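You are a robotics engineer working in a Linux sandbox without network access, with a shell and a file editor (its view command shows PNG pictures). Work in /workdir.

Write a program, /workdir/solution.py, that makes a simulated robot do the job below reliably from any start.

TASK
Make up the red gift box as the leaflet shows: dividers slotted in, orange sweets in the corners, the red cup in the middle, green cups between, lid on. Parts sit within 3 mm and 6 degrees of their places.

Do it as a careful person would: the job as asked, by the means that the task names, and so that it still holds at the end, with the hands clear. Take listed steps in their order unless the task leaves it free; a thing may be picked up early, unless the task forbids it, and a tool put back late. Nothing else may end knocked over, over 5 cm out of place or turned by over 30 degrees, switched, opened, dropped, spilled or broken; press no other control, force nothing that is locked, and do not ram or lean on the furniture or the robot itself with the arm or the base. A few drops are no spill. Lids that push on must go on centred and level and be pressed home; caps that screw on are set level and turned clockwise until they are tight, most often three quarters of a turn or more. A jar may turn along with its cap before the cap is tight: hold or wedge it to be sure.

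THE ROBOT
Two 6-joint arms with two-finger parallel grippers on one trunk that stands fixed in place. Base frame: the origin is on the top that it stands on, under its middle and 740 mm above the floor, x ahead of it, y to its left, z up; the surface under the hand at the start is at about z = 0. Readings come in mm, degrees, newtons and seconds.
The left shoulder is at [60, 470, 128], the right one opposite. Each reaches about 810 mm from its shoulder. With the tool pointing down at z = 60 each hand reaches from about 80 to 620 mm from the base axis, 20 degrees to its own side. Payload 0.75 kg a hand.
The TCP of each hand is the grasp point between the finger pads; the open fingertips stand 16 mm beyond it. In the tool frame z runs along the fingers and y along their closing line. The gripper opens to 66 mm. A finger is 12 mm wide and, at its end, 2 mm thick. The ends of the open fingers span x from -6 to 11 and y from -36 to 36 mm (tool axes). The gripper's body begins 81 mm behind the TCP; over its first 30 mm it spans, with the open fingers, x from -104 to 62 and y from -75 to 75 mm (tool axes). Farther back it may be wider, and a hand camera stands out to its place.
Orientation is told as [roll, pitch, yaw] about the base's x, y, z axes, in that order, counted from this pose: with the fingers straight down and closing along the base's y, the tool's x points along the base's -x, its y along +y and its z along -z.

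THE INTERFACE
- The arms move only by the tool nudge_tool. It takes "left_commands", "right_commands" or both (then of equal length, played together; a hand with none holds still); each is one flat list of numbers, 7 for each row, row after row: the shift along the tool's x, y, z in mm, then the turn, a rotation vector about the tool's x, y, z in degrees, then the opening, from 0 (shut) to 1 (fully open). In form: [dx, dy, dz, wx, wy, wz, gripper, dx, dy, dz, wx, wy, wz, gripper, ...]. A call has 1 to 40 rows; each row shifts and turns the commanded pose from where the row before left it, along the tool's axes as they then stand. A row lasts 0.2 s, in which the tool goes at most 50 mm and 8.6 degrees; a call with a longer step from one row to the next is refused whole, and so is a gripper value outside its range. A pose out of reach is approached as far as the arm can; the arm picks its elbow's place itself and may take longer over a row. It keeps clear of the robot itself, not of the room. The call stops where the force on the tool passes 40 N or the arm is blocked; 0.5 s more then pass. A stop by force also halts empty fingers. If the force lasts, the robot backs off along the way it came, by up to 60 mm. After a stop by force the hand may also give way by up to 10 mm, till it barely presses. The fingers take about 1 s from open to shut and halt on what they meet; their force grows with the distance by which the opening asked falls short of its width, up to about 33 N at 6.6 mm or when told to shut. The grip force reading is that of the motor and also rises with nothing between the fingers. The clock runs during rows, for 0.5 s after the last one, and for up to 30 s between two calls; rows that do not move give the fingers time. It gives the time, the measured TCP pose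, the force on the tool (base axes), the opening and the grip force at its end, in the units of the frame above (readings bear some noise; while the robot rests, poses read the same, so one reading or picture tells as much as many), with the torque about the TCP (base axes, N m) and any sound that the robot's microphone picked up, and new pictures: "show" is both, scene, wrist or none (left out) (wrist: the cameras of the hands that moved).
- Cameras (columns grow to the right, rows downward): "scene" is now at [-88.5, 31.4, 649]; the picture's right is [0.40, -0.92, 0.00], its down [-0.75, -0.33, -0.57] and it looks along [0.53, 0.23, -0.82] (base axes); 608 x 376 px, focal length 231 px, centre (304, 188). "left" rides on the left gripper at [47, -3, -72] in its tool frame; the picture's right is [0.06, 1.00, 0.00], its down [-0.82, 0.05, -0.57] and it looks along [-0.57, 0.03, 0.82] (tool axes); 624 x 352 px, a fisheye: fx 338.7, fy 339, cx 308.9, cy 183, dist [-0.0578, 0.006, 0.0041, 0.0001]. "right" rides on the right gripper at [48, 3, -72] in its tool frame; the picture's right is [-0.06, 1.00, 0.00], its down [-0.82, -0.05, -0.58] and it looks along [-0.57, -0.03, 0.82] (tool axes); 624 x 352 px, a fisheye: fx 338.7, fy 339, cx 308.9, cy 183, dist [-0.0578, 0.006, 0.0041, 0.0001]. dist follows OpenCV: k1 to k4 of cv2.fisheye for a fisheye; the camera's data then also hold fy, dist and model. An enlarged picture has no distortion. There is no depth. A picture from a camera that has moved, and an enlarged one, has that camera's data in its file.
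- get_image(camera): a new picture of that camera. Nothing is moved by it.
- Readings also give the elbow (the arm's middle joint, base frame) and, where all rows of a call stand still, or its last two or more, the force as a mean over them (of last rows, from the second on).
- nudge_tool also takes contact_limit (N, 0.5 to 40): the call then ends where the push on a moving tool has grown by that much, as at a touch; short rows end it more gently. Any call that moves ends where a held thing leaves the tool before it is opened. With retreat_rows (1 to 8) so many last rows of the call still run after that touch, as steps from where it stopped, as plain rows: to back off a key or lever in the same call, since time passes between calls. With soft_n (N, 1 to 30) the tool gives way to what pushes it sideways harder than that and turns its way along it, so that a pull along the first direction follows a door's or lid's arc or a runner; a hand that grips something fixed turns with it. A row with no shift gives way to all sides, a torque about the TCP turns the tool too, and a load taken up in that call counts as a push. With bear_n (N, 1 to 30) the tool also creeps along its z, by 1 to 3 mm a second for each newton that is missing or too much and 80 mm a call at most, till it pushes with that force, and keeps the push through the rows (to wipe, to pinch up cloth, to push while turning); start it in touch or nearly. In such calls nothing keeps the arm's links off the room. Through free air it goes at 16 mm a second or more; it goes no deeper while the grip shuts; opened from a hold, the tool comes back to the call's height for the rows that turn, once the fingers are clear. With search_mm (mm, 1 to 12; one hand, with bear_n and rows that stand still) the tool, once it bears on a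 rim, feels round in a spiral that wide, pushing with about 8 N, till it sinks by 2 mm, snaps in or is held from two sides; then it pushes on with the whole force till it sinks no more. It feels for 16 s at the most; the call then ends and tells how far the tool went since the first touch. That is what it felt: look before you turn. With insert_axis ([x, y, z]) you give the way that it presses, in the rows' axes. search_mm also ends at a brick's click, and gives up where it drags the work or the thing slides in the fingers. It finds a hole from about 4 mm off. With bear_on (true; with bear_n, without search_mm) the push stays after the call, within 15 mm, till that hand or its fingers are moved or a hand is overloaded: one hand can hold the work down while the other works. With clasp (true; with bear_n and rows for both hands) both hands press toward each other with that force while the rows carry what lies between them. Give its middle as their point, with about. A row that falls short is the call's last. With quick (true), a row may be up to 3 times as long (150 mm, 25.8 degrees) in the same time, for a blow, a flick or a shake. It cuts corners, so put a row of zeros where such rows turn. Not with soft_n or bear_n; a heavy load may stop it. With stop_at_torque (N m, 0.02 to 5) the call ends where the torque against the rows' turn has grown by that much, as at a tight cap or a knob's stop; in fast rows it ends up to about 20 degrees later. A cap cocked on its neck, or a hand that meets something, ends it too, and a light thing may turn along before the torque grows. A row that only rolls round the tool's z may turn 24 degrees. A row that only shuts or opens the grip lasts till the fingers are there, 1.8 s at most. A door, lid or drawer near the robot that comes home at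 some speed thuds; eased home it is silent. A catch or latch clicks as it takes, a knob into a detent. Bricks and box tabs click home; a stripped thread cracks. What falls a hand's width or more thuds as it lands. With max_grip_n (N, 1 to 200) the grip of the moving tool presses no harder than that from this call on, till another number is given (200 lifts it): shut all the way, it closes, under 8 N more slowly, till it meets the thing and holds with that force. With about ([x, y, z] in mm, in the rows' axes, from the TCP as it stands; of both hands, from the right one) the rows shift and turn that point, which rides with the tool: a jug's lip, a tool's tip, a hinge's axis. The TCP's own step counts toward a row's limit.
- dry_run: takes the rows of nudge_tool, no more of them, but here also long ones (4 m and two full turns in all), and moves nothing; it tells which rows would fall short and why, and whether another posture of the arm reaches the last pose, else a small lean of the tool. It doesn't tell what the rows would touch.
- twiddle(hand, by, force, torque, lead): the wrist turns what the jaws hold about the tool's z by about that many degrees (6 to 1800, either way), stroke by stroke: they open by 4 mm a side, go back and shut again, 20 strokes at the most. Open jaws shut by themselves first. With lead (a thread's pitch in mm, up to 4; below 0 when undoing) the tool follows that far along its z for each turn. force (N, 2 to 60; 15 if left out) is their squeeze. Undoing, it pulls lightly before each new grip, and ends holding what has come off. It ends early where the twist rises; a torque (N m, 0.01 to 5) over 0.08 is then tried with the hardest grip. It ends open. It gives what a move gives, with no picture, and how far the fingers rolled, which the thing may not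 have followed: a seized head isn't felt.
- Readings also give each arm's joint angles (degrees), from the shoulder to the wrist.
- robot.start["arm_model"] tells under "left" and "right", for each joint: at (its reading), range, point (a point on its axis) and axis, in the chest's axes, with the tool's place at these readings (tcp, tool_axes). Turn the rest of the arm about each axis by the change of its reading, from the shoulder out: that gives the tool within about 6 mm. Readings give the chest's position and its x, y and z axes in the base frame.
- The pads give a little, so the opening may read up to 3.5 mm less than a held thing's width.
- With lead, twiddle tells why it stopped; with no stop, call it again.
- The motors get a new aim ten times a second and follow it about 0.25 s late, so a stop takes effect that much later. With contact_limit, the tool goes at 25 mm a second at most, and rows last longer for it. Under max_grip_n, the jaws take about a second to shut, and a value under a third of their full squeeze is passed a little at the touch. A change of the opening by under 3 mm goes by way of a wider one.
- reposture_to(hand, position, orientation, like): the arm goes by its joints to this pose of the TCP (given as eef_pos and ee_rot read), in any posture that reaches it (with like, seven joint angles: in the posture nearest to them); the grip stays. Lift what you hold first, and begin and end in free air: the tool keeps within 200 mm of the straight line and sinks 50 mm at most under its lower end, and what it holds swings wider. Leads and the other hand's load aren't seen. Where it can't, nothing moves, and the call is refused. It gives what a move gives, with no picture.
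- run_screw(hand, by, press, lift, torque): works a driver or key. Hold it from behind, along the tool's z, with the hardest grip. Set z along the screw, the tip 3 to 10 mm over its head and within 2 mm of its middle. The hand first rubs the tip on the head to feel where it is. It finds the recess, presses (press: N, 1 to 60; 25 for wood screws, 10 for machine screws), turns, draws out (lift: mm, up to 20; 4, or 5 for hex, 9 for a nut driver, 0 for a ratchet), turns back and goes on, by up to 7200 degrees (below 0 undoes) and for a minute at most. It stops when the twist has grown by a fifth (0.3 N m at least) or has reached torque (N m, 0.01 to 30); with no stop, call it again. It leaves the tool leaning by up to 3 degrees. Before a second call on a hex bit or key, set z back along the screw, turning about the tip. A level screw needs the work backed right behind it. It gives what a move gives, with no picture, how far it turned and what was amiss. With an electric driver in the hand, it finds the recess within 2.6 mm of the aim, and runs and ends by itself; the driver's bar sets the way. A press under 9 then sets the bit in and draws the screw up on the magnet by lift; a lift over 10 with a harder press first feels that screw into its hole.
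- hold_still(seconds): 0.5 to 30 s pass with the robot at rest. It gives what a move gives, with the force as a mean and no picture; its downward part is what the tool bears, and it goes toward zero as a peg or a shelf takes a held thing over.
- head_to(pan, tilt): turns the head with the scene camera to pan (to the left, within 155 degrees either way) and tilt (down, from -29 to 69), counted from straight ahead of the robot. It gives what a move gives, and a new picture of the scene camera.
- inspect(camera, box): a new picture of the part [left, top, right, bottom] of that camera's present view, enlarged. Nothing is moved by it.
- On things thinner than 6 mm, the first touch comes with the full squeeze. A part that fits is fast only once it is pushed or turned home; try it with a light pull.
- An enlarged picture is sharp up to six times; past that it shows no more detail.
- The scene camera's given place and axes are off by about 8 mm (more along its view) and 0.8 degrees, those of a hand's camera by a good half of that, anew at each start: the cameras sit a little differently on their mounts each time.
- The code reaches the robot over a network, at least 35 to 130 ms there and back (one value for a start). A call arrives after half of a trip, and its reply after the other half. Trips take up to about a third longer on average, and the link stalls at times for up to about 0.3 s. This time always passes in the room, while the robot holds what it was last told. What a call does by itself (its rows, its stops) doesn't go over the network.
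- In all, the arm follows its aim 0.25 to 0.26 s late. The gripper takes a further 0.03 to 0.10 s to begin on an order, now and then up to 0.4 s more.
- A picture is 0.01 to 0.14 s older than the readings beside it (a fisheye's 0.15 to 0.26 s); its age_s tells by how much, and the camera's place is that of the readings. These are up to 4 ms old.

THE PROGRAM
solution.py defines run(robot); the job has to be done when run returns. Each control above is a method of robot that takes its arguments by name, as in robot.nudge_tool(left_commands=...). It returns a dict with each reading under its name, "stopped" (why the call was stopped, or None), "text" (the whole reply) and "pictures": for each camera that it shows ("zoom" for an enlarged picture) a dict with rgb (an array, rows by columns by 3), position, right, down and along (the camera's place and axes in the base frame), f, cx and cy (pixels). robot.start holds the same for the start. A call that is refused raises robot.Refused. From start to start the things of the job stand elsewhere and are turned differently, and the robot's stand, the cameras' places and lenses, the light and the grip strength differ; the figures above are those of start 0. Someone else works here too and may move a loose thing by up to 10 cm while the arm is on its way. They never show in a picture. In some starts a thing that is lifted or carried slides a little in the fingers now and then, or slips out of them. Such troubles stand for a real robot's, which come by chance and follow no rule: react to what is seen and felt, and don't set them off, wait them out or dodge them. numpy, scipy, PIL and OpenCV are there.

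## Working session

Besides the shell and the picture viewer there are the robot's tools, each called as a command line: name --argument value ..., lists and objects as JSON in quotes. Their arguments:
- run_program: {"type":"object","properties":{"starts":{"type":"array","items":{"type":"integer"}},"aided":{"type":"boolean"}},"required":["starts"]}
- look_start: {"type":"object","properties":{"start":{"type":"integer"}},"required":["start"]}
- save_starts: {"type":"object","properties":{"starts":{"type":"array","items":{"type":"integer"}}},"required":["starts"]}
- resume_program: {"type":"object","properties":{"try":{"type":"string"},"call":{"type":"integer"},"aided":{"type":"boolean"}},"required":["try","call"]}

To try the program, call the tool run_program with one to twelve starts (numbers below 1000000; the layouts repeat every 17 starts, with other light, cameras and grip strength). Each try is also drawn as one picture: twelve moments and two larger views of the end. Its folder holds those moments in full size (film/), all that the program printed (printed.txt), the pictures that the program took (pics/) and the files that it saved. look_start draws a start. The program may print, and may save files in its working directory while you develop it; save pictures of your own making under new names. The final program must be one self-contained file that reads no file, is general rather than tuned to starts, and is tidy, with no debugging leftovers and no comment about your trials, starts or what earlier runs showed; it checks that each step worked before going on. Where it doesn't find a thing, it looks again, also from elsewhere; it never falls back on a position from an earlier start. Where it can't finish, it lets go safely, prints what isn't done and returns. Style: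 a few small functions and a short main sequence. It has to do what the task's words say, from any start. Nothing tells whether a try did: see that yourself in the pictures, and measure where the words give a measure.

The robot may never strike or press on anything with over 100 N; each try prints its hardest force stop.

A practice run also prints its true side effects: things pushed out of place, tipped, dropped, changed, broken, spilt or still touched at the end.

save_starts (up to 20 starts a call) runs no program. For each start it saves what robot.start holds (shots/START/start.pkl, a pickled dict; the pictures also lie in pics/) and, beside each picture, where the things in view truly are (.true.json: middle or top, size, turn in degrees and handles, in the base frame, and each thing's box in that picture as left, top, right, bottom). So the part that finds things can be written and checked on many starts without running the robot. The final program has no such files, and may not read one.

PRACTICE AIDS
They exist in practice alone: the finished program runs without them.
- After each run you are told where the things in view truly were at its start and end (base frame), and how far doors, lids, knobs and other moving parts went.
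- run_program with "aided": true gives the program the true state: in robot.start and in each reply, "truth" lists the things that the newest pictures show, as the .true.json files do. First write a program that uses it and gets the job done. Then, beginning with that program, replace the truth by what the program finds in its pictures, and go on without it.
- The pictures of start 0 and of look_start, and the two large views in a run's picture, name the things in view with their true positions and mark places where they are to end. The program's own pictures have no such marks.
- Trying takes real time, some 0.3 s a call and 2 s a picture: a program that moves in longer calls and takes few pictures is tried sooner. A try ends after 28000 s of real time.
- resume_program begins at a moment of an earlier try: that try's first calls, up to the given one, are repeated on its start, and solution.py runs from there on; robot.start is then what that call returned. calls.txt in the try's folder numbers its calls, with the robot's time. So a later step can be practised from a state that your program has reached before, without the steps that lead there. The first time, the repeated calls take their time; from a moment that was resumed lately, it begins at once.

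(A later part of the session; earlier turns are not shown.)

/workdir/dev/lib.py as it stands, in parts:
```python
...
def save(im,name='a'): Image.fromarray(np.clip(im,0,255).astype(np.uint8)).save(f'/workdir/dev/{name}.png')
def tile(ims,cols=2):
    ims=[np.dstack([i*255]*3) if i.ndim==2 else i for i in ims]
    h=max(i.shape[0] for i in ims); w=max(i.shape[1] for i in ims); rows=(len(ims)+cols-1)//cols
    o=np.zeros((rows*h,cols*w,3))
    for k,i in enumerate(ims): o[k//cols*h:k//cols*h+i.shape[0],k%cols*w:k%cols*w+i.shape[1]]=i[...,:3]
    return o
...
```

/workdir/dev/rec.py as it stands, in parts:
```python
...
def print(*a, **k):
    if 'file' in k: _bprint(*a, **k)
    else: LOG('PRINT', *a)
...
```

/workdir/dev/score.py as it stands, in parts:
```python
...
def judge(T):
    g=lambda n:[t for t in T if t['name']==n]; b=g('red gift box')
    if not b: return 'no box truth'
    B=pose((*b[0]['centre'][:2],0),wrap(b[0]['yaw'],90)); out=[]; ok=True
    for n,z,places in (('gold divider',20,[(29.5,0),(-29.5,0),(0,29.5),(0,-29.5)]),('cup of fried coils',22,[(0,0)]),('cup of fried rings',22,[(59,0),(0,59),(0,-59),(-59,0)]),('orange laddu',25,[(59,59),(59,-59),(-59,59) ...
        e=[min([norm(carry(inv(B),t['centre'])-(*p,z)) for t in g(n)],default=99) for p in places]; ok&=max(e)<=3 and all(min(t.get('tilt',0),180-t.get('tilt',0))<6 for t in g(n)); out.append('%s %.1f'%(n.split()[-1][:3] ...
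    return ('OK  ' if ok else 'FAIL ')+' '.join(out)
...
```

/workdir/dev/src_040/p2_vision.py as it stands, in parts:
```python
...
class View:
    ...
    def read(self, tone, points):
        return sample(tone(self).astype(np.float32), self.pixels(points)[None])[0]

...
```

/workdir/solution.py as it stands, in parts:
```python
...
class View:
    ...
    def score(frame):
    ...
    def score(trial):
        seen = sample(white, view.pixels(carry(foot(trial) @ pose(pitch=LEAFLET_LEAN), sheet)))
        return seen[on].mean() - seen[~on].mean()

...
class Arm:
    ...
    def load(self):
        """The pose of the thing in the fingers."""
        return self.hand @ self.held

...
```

```bash
cd /workdir && cat src/p4_bench.py; cat dev/lib.py; cat build.sh
```

```text
# ---------------------------------------------------------------- the worktop

ON_TABLE = (8, 8, 0.01, 0.01, 0.01, 3)


def square(frame, half, z):
    return carry(frame, grid((-half, half), (-half, half), [z]).reshape(-1, 3))


def corner_offsets(frame, place):
    """How far the corners of the box or the lid are at most from where they would be at this place."""
    return abs(square(inv(place) @ frame, BOX_HALF, 0) - square(pose(), BOX_HALF, 0)).max(0)


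class Bench:
    """Both arms, the scene camera and the box that they all refer to."""

    def __init__(self, robot):
        self.robot, readings = robot, dict(robot.start)
        self.arms = self.left, self.right = Arm(robot, "left", readings), Arm(robot, "right", readings)
        self.correction, self.box, self.leaflet = np.eye(4), None, None
        self.placed, self.sweets, self.tall, self.spots, self.failures, self.first_views = {}, [], [], [], [], []
        picture = robot.head_to(pan=0, tilt=62)["pictures"]["scene"]
        self.scene, self.gains = View(picture), white_balance(picture)

    def view(self, points):
        """The scene camera's picture, enlarged round these points."""
        pixels = self.scene.pixels(carry(inv(self.correction), points)).clip(0, self.scene.size)
        box = [int(value) for value in (*pixels.min(0), *pixels.max(0))]
        view = View(self.robot.inspect(camera="scene", box=box)["pictures"]["zoom"], self.gains)
        view.frame = self.correction @ view.frame
        return view

    def park(self):
        for arm in self.arms:
            arm.park()

    def clear_hands(self):
        for arm in self.arms:
            arm.put_back()
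        self.park()

    def draw_in(self, arm, clearance):
        """Bring the held thing straight in until it can cross over this far in front of the leaflet."""
        beyond = (inv(self.leaflet) @ arm.load)[0, 3] + clearance
        if beyond > 0:
            arm.rise()
            arm.line(pose(-beyond * self.leaflet[:3, 0]) @ arm.hand, step=20)

    def surveys(self):
        """Sets of views of the worktop: first the scene camera's, then those of each free hand."""
        yield [self.view(grid(xs, ys, [20]).reshape(-1, 3))
               for xs in ((-70, 260), (230, 640)) for ys in ((-500, 20), (-20, 500))]
        for arm in self.arms:
            if arm.held is None:
                yield from ([view] for view in arm.look_round())

    def find(self, shape, level=0, spread=ON_TABLE, share=0.65):
        """The poses at which the shape shows, one after the other, until there are no more."""
        for views in self.surveys():
            for frame in likely_places(views, shape, level, 20):
                found = fit(views, shape, frame, spread, 8)
                if found.share > share:
                    yield found.frame
        raise Trouble(f"no fitting {shape.name} is in sight")

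    def failures_at(self, frame):
        return sum(norm((hand - frame)[:2, 3]) < 15 for hand in self.failures)

    def is_outside(self, point):
        return abs(carry(inv(self.box), point)[:2]).max() > BOX_HALF + 10

    def box_view(self, share=0.7):
        """A close view of the box, in which this share of its rim has to show. It keeps the box's pose up to date."""
        for _ in range(2):
            view = self.view(square(self.box, 120, RIM_Z))
            found = fit([view], BOX, self.box, ON_TABLE, 12)
            if found.share > share:
                self.box = found.frame
                return view
            moved = next(self.find(BOX, share=share))
            self.box = moved @ pose(yaw=90 * round((yaw_of(self.box) - yaw_of(moved)) / 90))
        raise Trouble("the box is not in sight")

    def level_on_box(self):
        """Find the box and set the scene camera right by it, since its rim is level and of known height."""
        loose = (15, 15, 10, 1, 1, 3)
        rough = next(self.find(BOX, spread=loose))
        seen = fit([self.view(square(rough, 120, RIM_Z))], BOX, rough, loose, 25).frame
        self.box = pose((*seen[:2, 3], 0), yaw_of(seen))
        self.correction = self.box @ inv(seen) @ self.correction

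    def find_leaflet(self):
        self.leaflet, share = fit_leaflet(self.view(grid((300, 800), (-560, 560), (0, 200)).reshape(-1, 3)))
        if share < 0.55:
            raise Trouble("the leaflet is not in sight")

    def sight(self, arm):
        """Tell the arm where its hand truly is, from how its camera sees the box."""
        found = fit([arm.view()], BOX, self.box, (20, 20, 15, 4, 4, 4), 25 if arm.sightings else 60)
        if found.share > 0.55:
            arm.learn(self.box @ inv(found.frame) @ arm.hand)

    def circle_box(self, arm):
        """Let the hand see the box from several sides."""
        heading = np.degrees(np.arctan2(*(self.box[:2, 3] - arm.shoulder[:2])[::-1]))
        for turn, back, pitch in ((0, 70, 0), (-100, 20, 10), (100, 20, 10), (0, 130, -30)):
            hand = pose(self.box[:3, 3], heading + turn) @ pose((-back, 0, 130), pitch=pitch)
            if arm.reaches(hand):
                arm.go(hand)
                self.sight(arm)
        arm.park()
        if not arm.sightings:
            raise Trouble(f"the {arm.side} hand does not see the box")

    def calibrate(self):
        """Tie the scene camera and both hands to the box, which has to stand still meanwhile."""
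        for arm in self.arms:
            arm.errors, arm.sightings = np.zeros(9), []
            arm.find_fingers()
            arm.park()
        self.level_on_box()
        self.find_leaflet()
        at_first = self.box
        for arm in self.arms:
            self.circle_box(arm)
        self.box_view()
        if corner_offsets(self.box, at_first).max() > 2:
            raise Trouble("the box is no longer where it was")
import sys,pickle,json,glob,os
import numpy as np
from PIL import Image
src=''.join(open(f).read() for f in sorted(glob.glob('/workdir/src/p*.py')))
exec(src)
np.set_printoptions(suppress=True, precision=1, linewidth=200)
def load(run):
    st,calls=pickle.load(open(glob.glob(f'/workdir/runs/{run}*/rec.pkl')[0],'rb'))
    return st,calls
class Run:
    """pic(n): picture returned by call n (1-based; 0 = start)"""
    def __init__(s,run):
        s.dir=glob.glob(f'/workdir/runs/{run}')[0]; s.start,s.calls=pickle.load(open(s.dir+'/rec.pkl','rb'))
        for c in s.start['pictures']:
            f=f'{s.dir}/pics/000_{c}.png'
            if os.path.exists(f): s.start['pictures'][c]['rgb']=np.array(Image.open(f))[...,:3]
    def pic(s,n,cam=None):
        ps=s.calls[n-1][2]['pictures']; cam=cam or list(ps)[0]
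        ns=[i+1 for i,c in enumerate(s.calls) if isinstance(c[2],dict) and cam in c[2]['pictures']]
        fs=sorted((f for f in glob.glob(f'{s.dir}/pics/*_{cam}.png') if '/000_' not in f),key=lambda f:int(os.path.basename(f).split('_')[0]))
        return dict(ps[cam],rgb=np.array(Image.open(fs[ns.index(n)+len(fs)-len(ns)]))[...,:3])
    def shots(s,camera): return [i+1 for i,c in enumerate(s.calls) if c[1].get('camera')==camera]
def save(im,name='a'): Image.fromarray(np.clip(im,0,255).astype(np.uint8)).save(f'/workdir/dev/{name}.png')
def tile(ims,cols=2):
    ims=[np.dstack([i*255]*3) if i.ndim==2 else i for i in ims]
    h=max(i.shape[0] for i in ims); w=max(i.shape[1] for i in ims); rows=(len(ims)+cols-1)//cols
    o=np.zeros((rows*h,cols*w,3))
    for k,i in enumerate(ims): o[k//cols*h:k//cols*h+i.shape[0],k%cols*w:k%cols*w+i.shape[1]]=i[...,:3]
    return o
def draw(v,items,im=None):
    im=v.rgb.copy() if im is None else im
    for shape,F in items:
        o=shape.outline(carry(inv(F),v.frame[:3,3])); P=carry(F,o[:,0])
        for u in v.pixels(P)[v.shows(P)]: cv2.circle(im,tuple(int(x) for x in np.round(u*16)),10,(0,255,255),-1,cv2.LINE_AA,4)
    return im
def getfit(R,k):
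    name,guess,spread,reach,F,vs=pickle.load(open(R.dir+'/fits.pkl','rb'))[k]
    return [View(R.pic(c),g,fr,fi) for c,g,fr,fi in vs],globals()[name],guess,spread,reach,F
#!/bin/bash
# usage: build.sh [extra files...]  (dev build: sources + extras); no extras = final build
cd /workdir; cat src/p*.py "$@" > solution.py && python3 - <<'P'
import ast, builtins, symtable
src=open('solution.py').read(); g={}; exec(compile(src,'solution.py','exec'),g)
def walk(t):
    for s in t.get_symbols():
        if t.get_name()!="top" and s.is_global() and s.is_referenced() and s.get_name() not in g and not hasattr(builtins,s.get_name()): print('UNDEFINED',s.get_name(),'in',t.get_name())
    for c in t.get_children(): walk(c)
walk(symtable.symtable(src,'s','exec')); print('built',src.count('\n'),'lines')
P
date
```

```bash
cd /workdir && cat > dev/probe.py <<'E'
import json
def run(robot):
    truth = {}
    for pan, tilt in ((0, 62), (0, 69), (0, 40)):
        reply = robot.head_to(pan=pan, tilt=tilt)
        if len(reply["truth"]) > len(truth):
            truth = reply["truth"]
    json.dump(truth, open("end_truth.json", "w"), default=lambda v: v.tolist())
    print(len(truth), "things")
    robot.inspect(camera="scene", box=[220, 140, 400, 250])
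E
cp dev/probe.py solution.py
```

```text
(no output)
```

resume_program --try "041_start504" --call 667 --aided true

```text
start 504: the program ran to its end; ended at 986 s after 4 calls; force stops 0; side effects: none; picture: runs/042_start504/film.png
truly, at the start (base frame, mm): red gift box middle [274.0, 58.0, 26.0], turned -91.0 degrees; gold divider middle [140.0, 275.0, 22.0], turned -92.0 degrees; gold divider middle [176.0, 274.0, 22.0], turned -92.0 degrees; gold divider middle [212.0, 273.0, 22.0], turned -92.0 degrees; gold divider middle [248.0, 272.0, 22.0], turned -92.0 degrees; orange laddu middle [352.0, -190.0, 23.0], turned -77.0 degrees; orange laddu middle [52.0, 80.0, 19.0], turned -69.0 degrees; orange laddu middle [201.0, -254.0, 23.0], turned -178.0 degrees; orange laddu middle [126.0, -180.0, 19.0], turned 108.0 degrees; cup of fried rings middle [355.0, -110.0, 20.0], turned 105.0 degrees; cup of fried rings middle [277.0, -197.0, 20.0], turned -156.0 degrees; cup of fried rings middle [-7.0, -136.0, 16.0], turned 173.0 degrees; cup of fried rings middle [388.0, -357.0, 16.0], turned -134.0 degrees; cup of fried coils middle [347.0, -259.0, 20.0], turned 104.0 degrees; window lid middle [430.0, 286.0, 17.0], turned -87.0 degrees; brass barrel middle [285.0, -415.0, 57.0], turned -90.0 degrees
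truly, at the end (base frame, mm): 
0 things
```

```bash
cd /workdir && ls runs/042_start504 runs/042_start504/pics; cat runs/042_start504/calls.txt | tail -6; tail -75 runs/041_start504/calls.txt | awk '{printf "%s:%s ", $1,$4}'
```

```text
runs/042_start504:
calls.txt
end_truth.json
film
film.png
pics
printed.txt
solution.py

runs/042_start504/pics:
724_scene.json
724_scene.png
725_scene.json
725_scene.png
726_scene.json
726_scene.png
727_zoom.json
727_zoom.png
666 981.0 s nudge_tool
667 981.9 s reposture_to
668 983.0 s head_to
669 984.2 s head_to
670 985.7 s head_to
671 985.9 s inspect
593:inspect 594:nudge_tool 595:nudge_tool 596:get_image 597:nudge_tool 598:nudge_tool 599:nudge_tool 600:reposture_to 601:inspect 602:nudge_tool 603:nudge_tool 604:get_image 605:nudge_tool 606:nudge_tool 607:nudge_tool 608:reposture_to 609:inspect 610:nudge_tool 611:nudge_tool 612:get_image 613:nudge_tool 614:nudge_tool 615:nudge_tool 616:reposture_to 617:inspect 618:nudge_tool 619:nudge_tool 620:get_image 621:nudge_tool 622:nudge_tool 623:nudge_tool 624:reposture_to 625:inspect 626:nudge_tool 627:nudge_tool 628:get_image 629:nudge_tool 630:nudge_tool 631:nudge_tool 632:reposture_to 633:inspect 634:inspect 635:inspect 636:inspect 637:nudge_tool 638:nudge_tool 639:get_image 640:nudge_tool 641:nudge_tool 642:nudge_tool 643:inspect 644:nudge_tool 645:get_image 646:nudge_tool 647:nudge_tool 648:nudge_tool 649:nudge_tool 650:inspect 651:inspect 652:nudge_tool 653:nudge_tool 654:inspect 655:inspect 656:nudge_tool 657:nudge_tool 658:nudge_tool 659:nudge_tool 660:nudge_tool 661:nudge_tool 662:reposture_to 663:inspect 664:inspect 665:nudge_tool 666:nudge_tool 667:reposture_to 
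```

```bash
cd /workdir && python - <<'E'
exec(open('/workdir/dev/lib.py').read())
ims=[np.array(Image.open(f))[...,:3] for f in sorted(glob.glob('runs/042_start504/pics/*.png'))]
save(tile(ims,2))
E
```

```text
(no output)
```

View /workdir/dev/a.png

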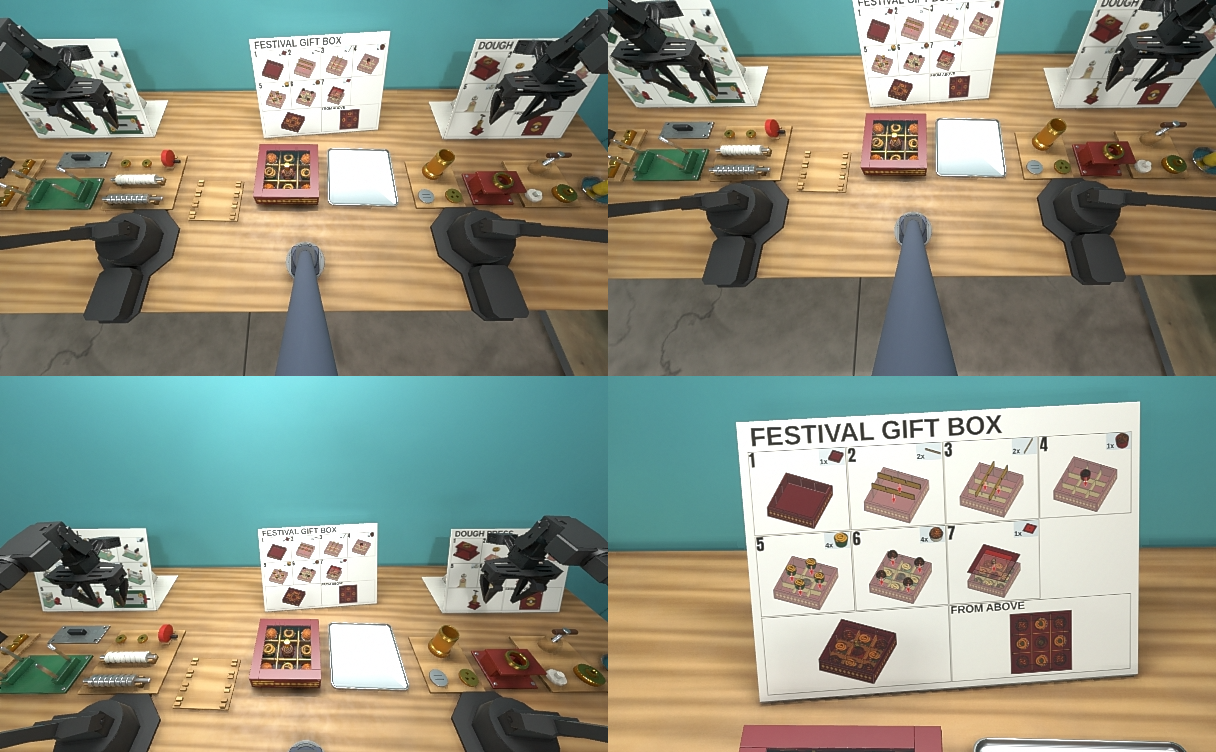

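```bash
cd /workdir && cat > dev/probe.py <<'E'
import json
def run(robot):
    replies = [robot.start, robot.get_image(camera="scene"), robot.inspect(camera="scene", box=[220, 120, 360, 240]),
               robot.get_image(camera="left"), robot.get_image(camera="right"), robot.head_to(pan=25, tilt=55), robot.head_to(pan=-25, tilt=55)]
    print([len(r.get("truth") or []) for r in replies])
    truth = max((r.get("truth") or [] for r in replies), key=len)
    json.dump(truth, open("end_truth.json", "w"), default=lambda v: v.tolist())
E
cp dev/probe.py solution.py
```

```text
(no output)
```

resume_program --try "041_start504" --call 667 --aided true

```text
start 504: the program ran to its end; ended at 986 s after 6 calls; force stops 0; side effects: none; picture: runs/043_start504/film.png
truly, at the start (base frame, mm): red gift box middle [274.0, 58.0, 26.0], turned -91.0 degrees; gold divider middle [140.0, 275.0, 22.0], turned -92.0 degrees; gold divider middle [176.0, 274.0, 22.0], turned -92.0 degrees; gold divider middle [212.0, 273.0, 22.0], turned -92.0 degrees; gold divider middle [248.0, 272.0, 22.0], turned -92.0 degrees; orange laddu middle [352.0, -190.0, 23.0], turned -77.0 degrees; orange laddu middle [52.0, 80.0, 19.0], turned -69.0 degrees; orange laddu middle [201.0, -254.0, 23.0], turned -178.0 degrees; orange laddu middle [126.0, -180.0, 19.0], turned 108.0 degrees; cup of fried rings middle [355.0, -110.0, 20.0], turned 105.0 degrees; cup of fried rings middle [277.0, -197.0, 20.0], turned -156.0 degrees; cup of fried rings middle [-7.0, -136.0, 16.0], turned 173.0 degrees; cup of fried rings middle [388.0, -357.0, 16.0], turned -134.0 degrees; cup of fried coils middle [347.0, -259.0, 20.0], turned 104.0 degrees; window lid middle [430.0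, 286.0, 17.0], turned -87.0 degrees; brass barrel middle [285.0, -415.0, 57.0], turned -90.0 degrees
truly, at the end (base frame, mm): 
[0, 0, 0, 0, 0, 0, 0]
```

```bash
cd /workdir && cat > dev/probe.py <<'E'
import json
def run(robot):
    replies = [robot.start, robot.get_image(camera="scene")]
    print([len(r.get("truth") or []) for r in replies])
    truth = max((r.get("truth") or [] for r in replies), key=len)
    json.dump(truth, open("end_truth.json", "w"), default=lambda v: v.tolist())
E
cp dev/probe.py solution.py
for s in 505 508 511; do echo $s; tail -45 runs/041_start$s/calls.txt | awk '{printf "%s:%s ", $1,substr($4,1,3)}'; echo; done
```

```text
505
610:ins 611:nud 612:nud 613:get 614:nud 615:nud 616:nud 617:rep 618:ins 619:ins 620:ins 621:ins 622:nud 623:nud 624:get 625:nud 626:nud 627:nud 628:ins 629:nud 630:get 631:nud 632:nud 633:nud 634:nud 635:nud 636:ins 637:ins 638:nud 639:nud 640:nud 641:ins 642:ins 643:nud 644:nud 645:nud 646:nud 647:nud 648:nud 649:rep 650:ins 651:ins 652:nud 653:nud 654:rep 
508
645:nud 646:nud 647:nud 648:rep 649:ins 650:ins 651:ins 652:ins 653:nud 654:nud 655:get 656:nud 657:nud 658:nud 659:ins 660:nud 661:get 662:nud 663:nud 664:nud 665:nud 666:nud 667:ins 668:ins 669:nud 670:nud 671:nud 672:nud 673:nud 674:nud 675:nud 676:ins 677:ins 678:nud 679:nud 680:nud 681:nud 682:nud 683:nud 684:rep 685:ins 686:ins 687:nud 688:nud 689:rep 
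511
607:ins 608:ins 609:ins 610:ins 611:nud 612:nud 613:get 614:nud 615:nud 616:nud 617:nud 618:ins 619:nud 620:get 621:nud 622:nud 623:nud 624:nud 625:nud 626:ins 627:ins 628:nud 629:nud 630:nud 631:nud 632:nud 633:nud 634:ins 635:ins 636:nud 637:nud 638:ins 639:ins 640:nud 641:nud 642:nud 643:nud 644:nud 645:nud 646:rep 647:ins 648:ins 649:nud 650:nud 651:rep 
```

resume_program --try "041_start504" --call 636 --aided true

```text
start 504: the program ran to its end; ended at 932 s after 1 calls; force stops 0; side effects: none; picture: runs/044_start504/film.png
truly, at the start (base frame, mm): red gift box middle [274.0, 58.0, 26.0], turned -91.0 degrees; gold divider middle [140.0, 275.0, 22.0], turned -92.0 degrees; gold divider middle [176.0, 274.0, 22.0], turned -92.0 degrees; gold divider middle [212.0, 273.0, 22.0], turned -92.0 degrees; gold divider middle [248.0, 272.0, 22.0], turned -92.0 degrees; orange laddu middle [352.0, -190.0, 23.0], turned -77.0 degrees; orange laddu middle [52.0, 80.0, 19.0], turned -69.0 degrees; orange laddu middle [201.0, -254.0, 23.0], turned -178.0 degrees; orange laddu middle [126.0, -180.0, 19.0], turned 108.0 degrees; cup of fried rings middle [355.0, -110.0, 20.0], turned 105.0 degrees; cup of fried rings middle [277.0, -197.0, 20.0], turned -156.0 degrees; cup of fried rings middle [-7.0, -136.0, 16.0], turned 173.0 degrees; cup of fried rings middle [388.0, -357.0, 16.0], turned -134.0 degrees; cup of fried coils middle [347.0, -259.0, 20.0], turned 104.0 degrees; window lid middle [430.0, 286.0, 17.0], turned -87.0 degrees; brass barrel middle [285.0, -415.0, 57.0], turned -90.0 degrees
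truly, at the end (base frame, mm): red gift box middle [273.0, 52.0, 26.0], turned -91.0 degrees; gold divider middle [244.0, 52.0, 20.0], turned -91.0 degrees; gold divider middle [303.0, 51.0, 20.0], turned -91.0 degrees; gold divider middle [273.0, 81.0, 20.0], turned -1.0 degrees; gold divider middle [273.0, 22.0, 20.0], turned -1.0 degrees; orange laddu middle [217.0, 112.0, 25.0], turned 132.0 degrees; orange laddu middle [213.0, -6.0, 25.0], turned -26.0 degrees; orange laddu middle [333.0, 111.0, 25.0], turned -13.0 degrees; orange laddu middle [330.0, -8.0, 25.0], turned -174.0 degrees; cup of fried rings middle [276.0, 110.0, 22.0], turned -136.0 degrees; cup of fried rings middle [332.0, 51.0, 22.0], turned -22.0 degrees; cup of fried rings middle [215.0, 53.0, 22.0], turned 111.0 degrees; cup of fried rings middle [271.0, -7.0, 22.0], turned -103.0 degrees; cup of fried coils middle [273.0, 52.0, 22.0], turned -46.0 degrees; window lid middle [430.0, 286.0, 17.0], turned -87.0 degrees; brass barrel middle [285.0, -415.0, 57.0], turned -90.0 degrees
[16, 16]
```

resume_program --try "041_start505" --call 621 --aided true

```text
start 505: the program ran to its end; ended at 857 s after 1 calls; force stops 0; side effects: none; picture: runs/045_start505/film.png
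truly, at the start (base frame, mm): 
truly, at the end (base frame, mm): red gift box middle [318.0, 10.0, 26.0], turned 93.0 degrees; gold divider middle [347.0, 12.0, 20.0], turned -87.0 degrees; gold divider middle [289.0, 8.0, 20.0], turned -87.0 degrees; gold divider middle [316.0, 39.0, 20.0], turned 3.0 degrees; gold divider middle [320.0, -20.0, 20.0], turned 3.0 degrees; orange laddu middle [379.0, -47.0, 25.0], turned -83.0 degrees; orange laddu middle [256.0, 65.0, 25.0], turned 40.0 degrees; orange laddu middle [263.0, -52.0, 25.0], turned -56.0 degrees; orange laddu middle [372.0, 73.0, 25.0], turned 48.0 degrees; cup of fried rings middle [321.0, -50.0, 22.0], turned 50.0 degrees; cup of fried rings middle [315.0, 70.0, 22.0], turned -92.0 degrees; cup of fried rings middle [260.0, 6.0, 22.0], turned 126.0 degrees; cup of fried rings middle [377.0, 14.0, 22.0], turned -157.0 degrees; cup of fried coils middle [318.0, 9.0, 22.0], turned -99.0 degrees; window lid middle [485.0, 236.0, 17.0], turned -94.0 degrees; brass barrel middle [335.0, -465.0, 57.0], turned -90.0 degrees
[16, 16]
```

resume_program --try "041_start508" --call 652 --aided true

```text
start 508: the program ran to its end; ended at 926 s after 1 calls; force stops 0; side effects: none; picture: runs/046_start508/film.png
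truly, at the start (base frame, mm): red gift box middle [327.0, 4.0, 26.0], turned -83.0 degrees; gold divider middle [191.0, 244.0, 22.0], turned -98.0 degrees; gold divider middle [227.0, 239.0, 22.0], turned -98.0 degrees; gold divider middle [262.0, 234.0, 22.0], turned -98.0 degrees; gold divider middle [298.0, 229.0, 22.0], turned -98.0 degrees; orange laddu middle [278.0, -166.0, 23.0], turned -123.0 degrees; orange laddu middle [111.0, -298.0, 19.0], turned -135.0 degrees; orange laddu middle [150.0, -229.0, 19.0], turned 173.0 degrees; orange laddu middle [376.0, -166.0, 23.0], turned -130.0 degrees; cup of fried rings middle [84.0, -147.0, 16.0], turned 142.0 degrees; cup of fried rings middle [284.0, -285.0, 20.0], turned -166.0 degrees; cup of fried rings middle [469.0, -405.0, 16.0], turned -88.0 degrees; cup of fried rings middle [172.0, 56.0, 16.0], turned -110.0 degrees; cup of fried coils middle [386.0, -310.0, 20.0], turned 106.0 degrees; window lid middle [488.0, 242.0, 17.0], turned -91.0 degrees; divider rack middle [244.0, 237.0, 9.0], turned -98.0 degrees
truly, at the end (base frame, mm): red gift box middle [327.0, 4.0, 26.0], turned -83.0 degrees; gold divider middle [356.0, 7.0, 20.0], turned -83.0 degrees; gold divider middle [298.0, 0.0, 20.0], turned -83.0 degrees; gold divider middle [323.0, 32.0, 20.0], turned 7.0 degrees; gold divider middle [331.0, -26.0, 20.0], turned 7.0 degrees; orange laddu middle [393.0, -47.0, 25.0], turned -70.0 degrees; orange laddu middle [276.0, -63.0, 25.0], turned -142.0 degrees; orange laddu middle [378.0, 70.0, 25.0], turned -19.0 degrees; orange laddu middle [260.0, 53.0, 25.0], turned 92.0 degrees; cup of fried rings middle [336.0, -55.0, 22.0], turned -89.0 degrees; cup of fried rings middle [319.0, 62.0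, 22.0], turned 7.0 degrees; cup of fried rings middle [268.0, -3.0, 22.0], turned 116.0 degrees; cup of fried rings middle [386.0, 10.0, 22.0], turned 40.0 degrees; cup of fried coils middle [326.0, 3.0, 22.0], turned -36.0 degrees; window lid middle [488.0, 242.0, 17.0], turned -91.0 degrees; brass barrel middle [335.0, -465.0, 57.0], turned -90.0 degrees
[16, 16]
```

resume_program --try "041_start511" --call 610 --aided true

```text
start 511: the program ran to its end; ended at 855 s after 1 calls; force stops 0; side effects: none; picture: runs/047_start511/film.png
truly, at the start (base frame, mm): red gift box middle [340.0, 14.0, 26.0], turned -88.0 degrees; gold divider middle [208.0, 241.0, 22.0], turned -89.0 degrees; gold divider middle [244.0, 242.0, 22.0], turned -89.0 degrees; gold divider middle [280.0, 243.0, 22.0], turned -89.0 degrees; gold divider middle [316.0, 244.0, 22.0], turned -89.0 degrees; orange laddu middle [184.0, -24.0, 19.0], turned 21.0 degrees; orange laddu middle [243.0, -169.0, 23.0], turned -22.0 degrees; orange laddu middle [241.0, -232.0, 23.0], turned 2.0 degrees; orange laddu middle [316.0, -152.0, 23.0], turned -129.0 degrees; cup of fried rings middle [134.0, -251.0, 16.0], turned 30.0 degrees; cup of fried rings middle [317.0, -298.0, 20.0], turned -35.0 degrees; cup of fried rings middle [516.0, -382.0, 16.0], turned 142.0 degrees; cup of fried rings middle [389.0, -225.0, 20.0], turned 59.0 degrees; cup of fried coils middle [390.0, -298.0, 20.0], turned 106.0 degrees; window lid middle [465.0, 237.0, 17.0], turned -92.0 degrees; square steel tray middle [316.0, -225.0, 6.0], turned -90.0 degrees
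truly, at the end (base frame, mm): red gift box middle [340.0, 14.0, 26.0], turned -88.0 degrees; gold divider middle [369.0, 15.0, 20.0], turned -88.0 degrees; gold divider middle [310.0, 13.0, 20.0], turned -88.0 degrees; gold divider middle [339.0, 43.0, 20.0], turned 2.0 degrees; gold divider middle [341.0, -16.0, 20.0], turned 2.0 degrees; orange laddu middle [284.0, -48.0, 25.0], turned 53.0 degrees; orange laddu middle [279.0, 70.0, 25.0], turned -125.0 degrees; orange laddu middle [395.0, 74.0, 25.0], turned 154.0 degrees; orange laddu middle [401.0, -43.0, 25.0], turned -68.0 degrees; cup of fried rings middle [342.0, -45.0, 22.0], turned 124.0 degrees; cup of fried rings middle [338.0, 73.0, 22.0], turned 125.0 degrees; cup of fried rings middle [281.0, 11.0, 22.0], turned -49.0 degrees; cup of fried rings middle [398.0, 16.0, 22.0], turned 167.0 degrees; cup of fried coils middle [340.0, 13.0, 22.0], turned 3.0 degrees; window lid middle [465.0, 237.0, 17.0], turned -92.0 degrees; brass barrel middle [335.0, -465.0, 57.0], turned -90.0 degrees
[16, 16]
```

```bash
cd /workdir && ./build.sh && md5sum solution.py dev/solution_041.py && python - <<'E'
__name__='x'
exec(open('/workdir/dev/score.py').read())
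for f in sorted(glob.glob('runs/04[4-7]*/end_truth.json')):
    print(f, judge(json.load(open(f))))
E
```

```text
built 1579 lines
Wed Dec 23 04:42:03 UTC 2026
bf5472e6f57b60ff3b3f84ba67b2bd2f  solution.py
bf5472e6f57b60ff3b3f84ba67b2bd2f  dev/solution_041.py
runs/044_start504/end_truth.json FAIL div 0.7 coi 0.0 rin 2.2 lad 2.0 lid 285.4
runs/045_start505/end_truth.json FAIL div 0.7 coi 1.0 rin 1.3 lad 2.1 lid 284.7
runs/046_start508/end_truth.json FAIL div 1.3 coi 1.4 rin 1.9 lad 2.7 lid 290.9
runs/047_start511/end_truth.json FAIL div 0.5 coi 1.0 rin 1.0 lad 2.2 lid 259.7
```

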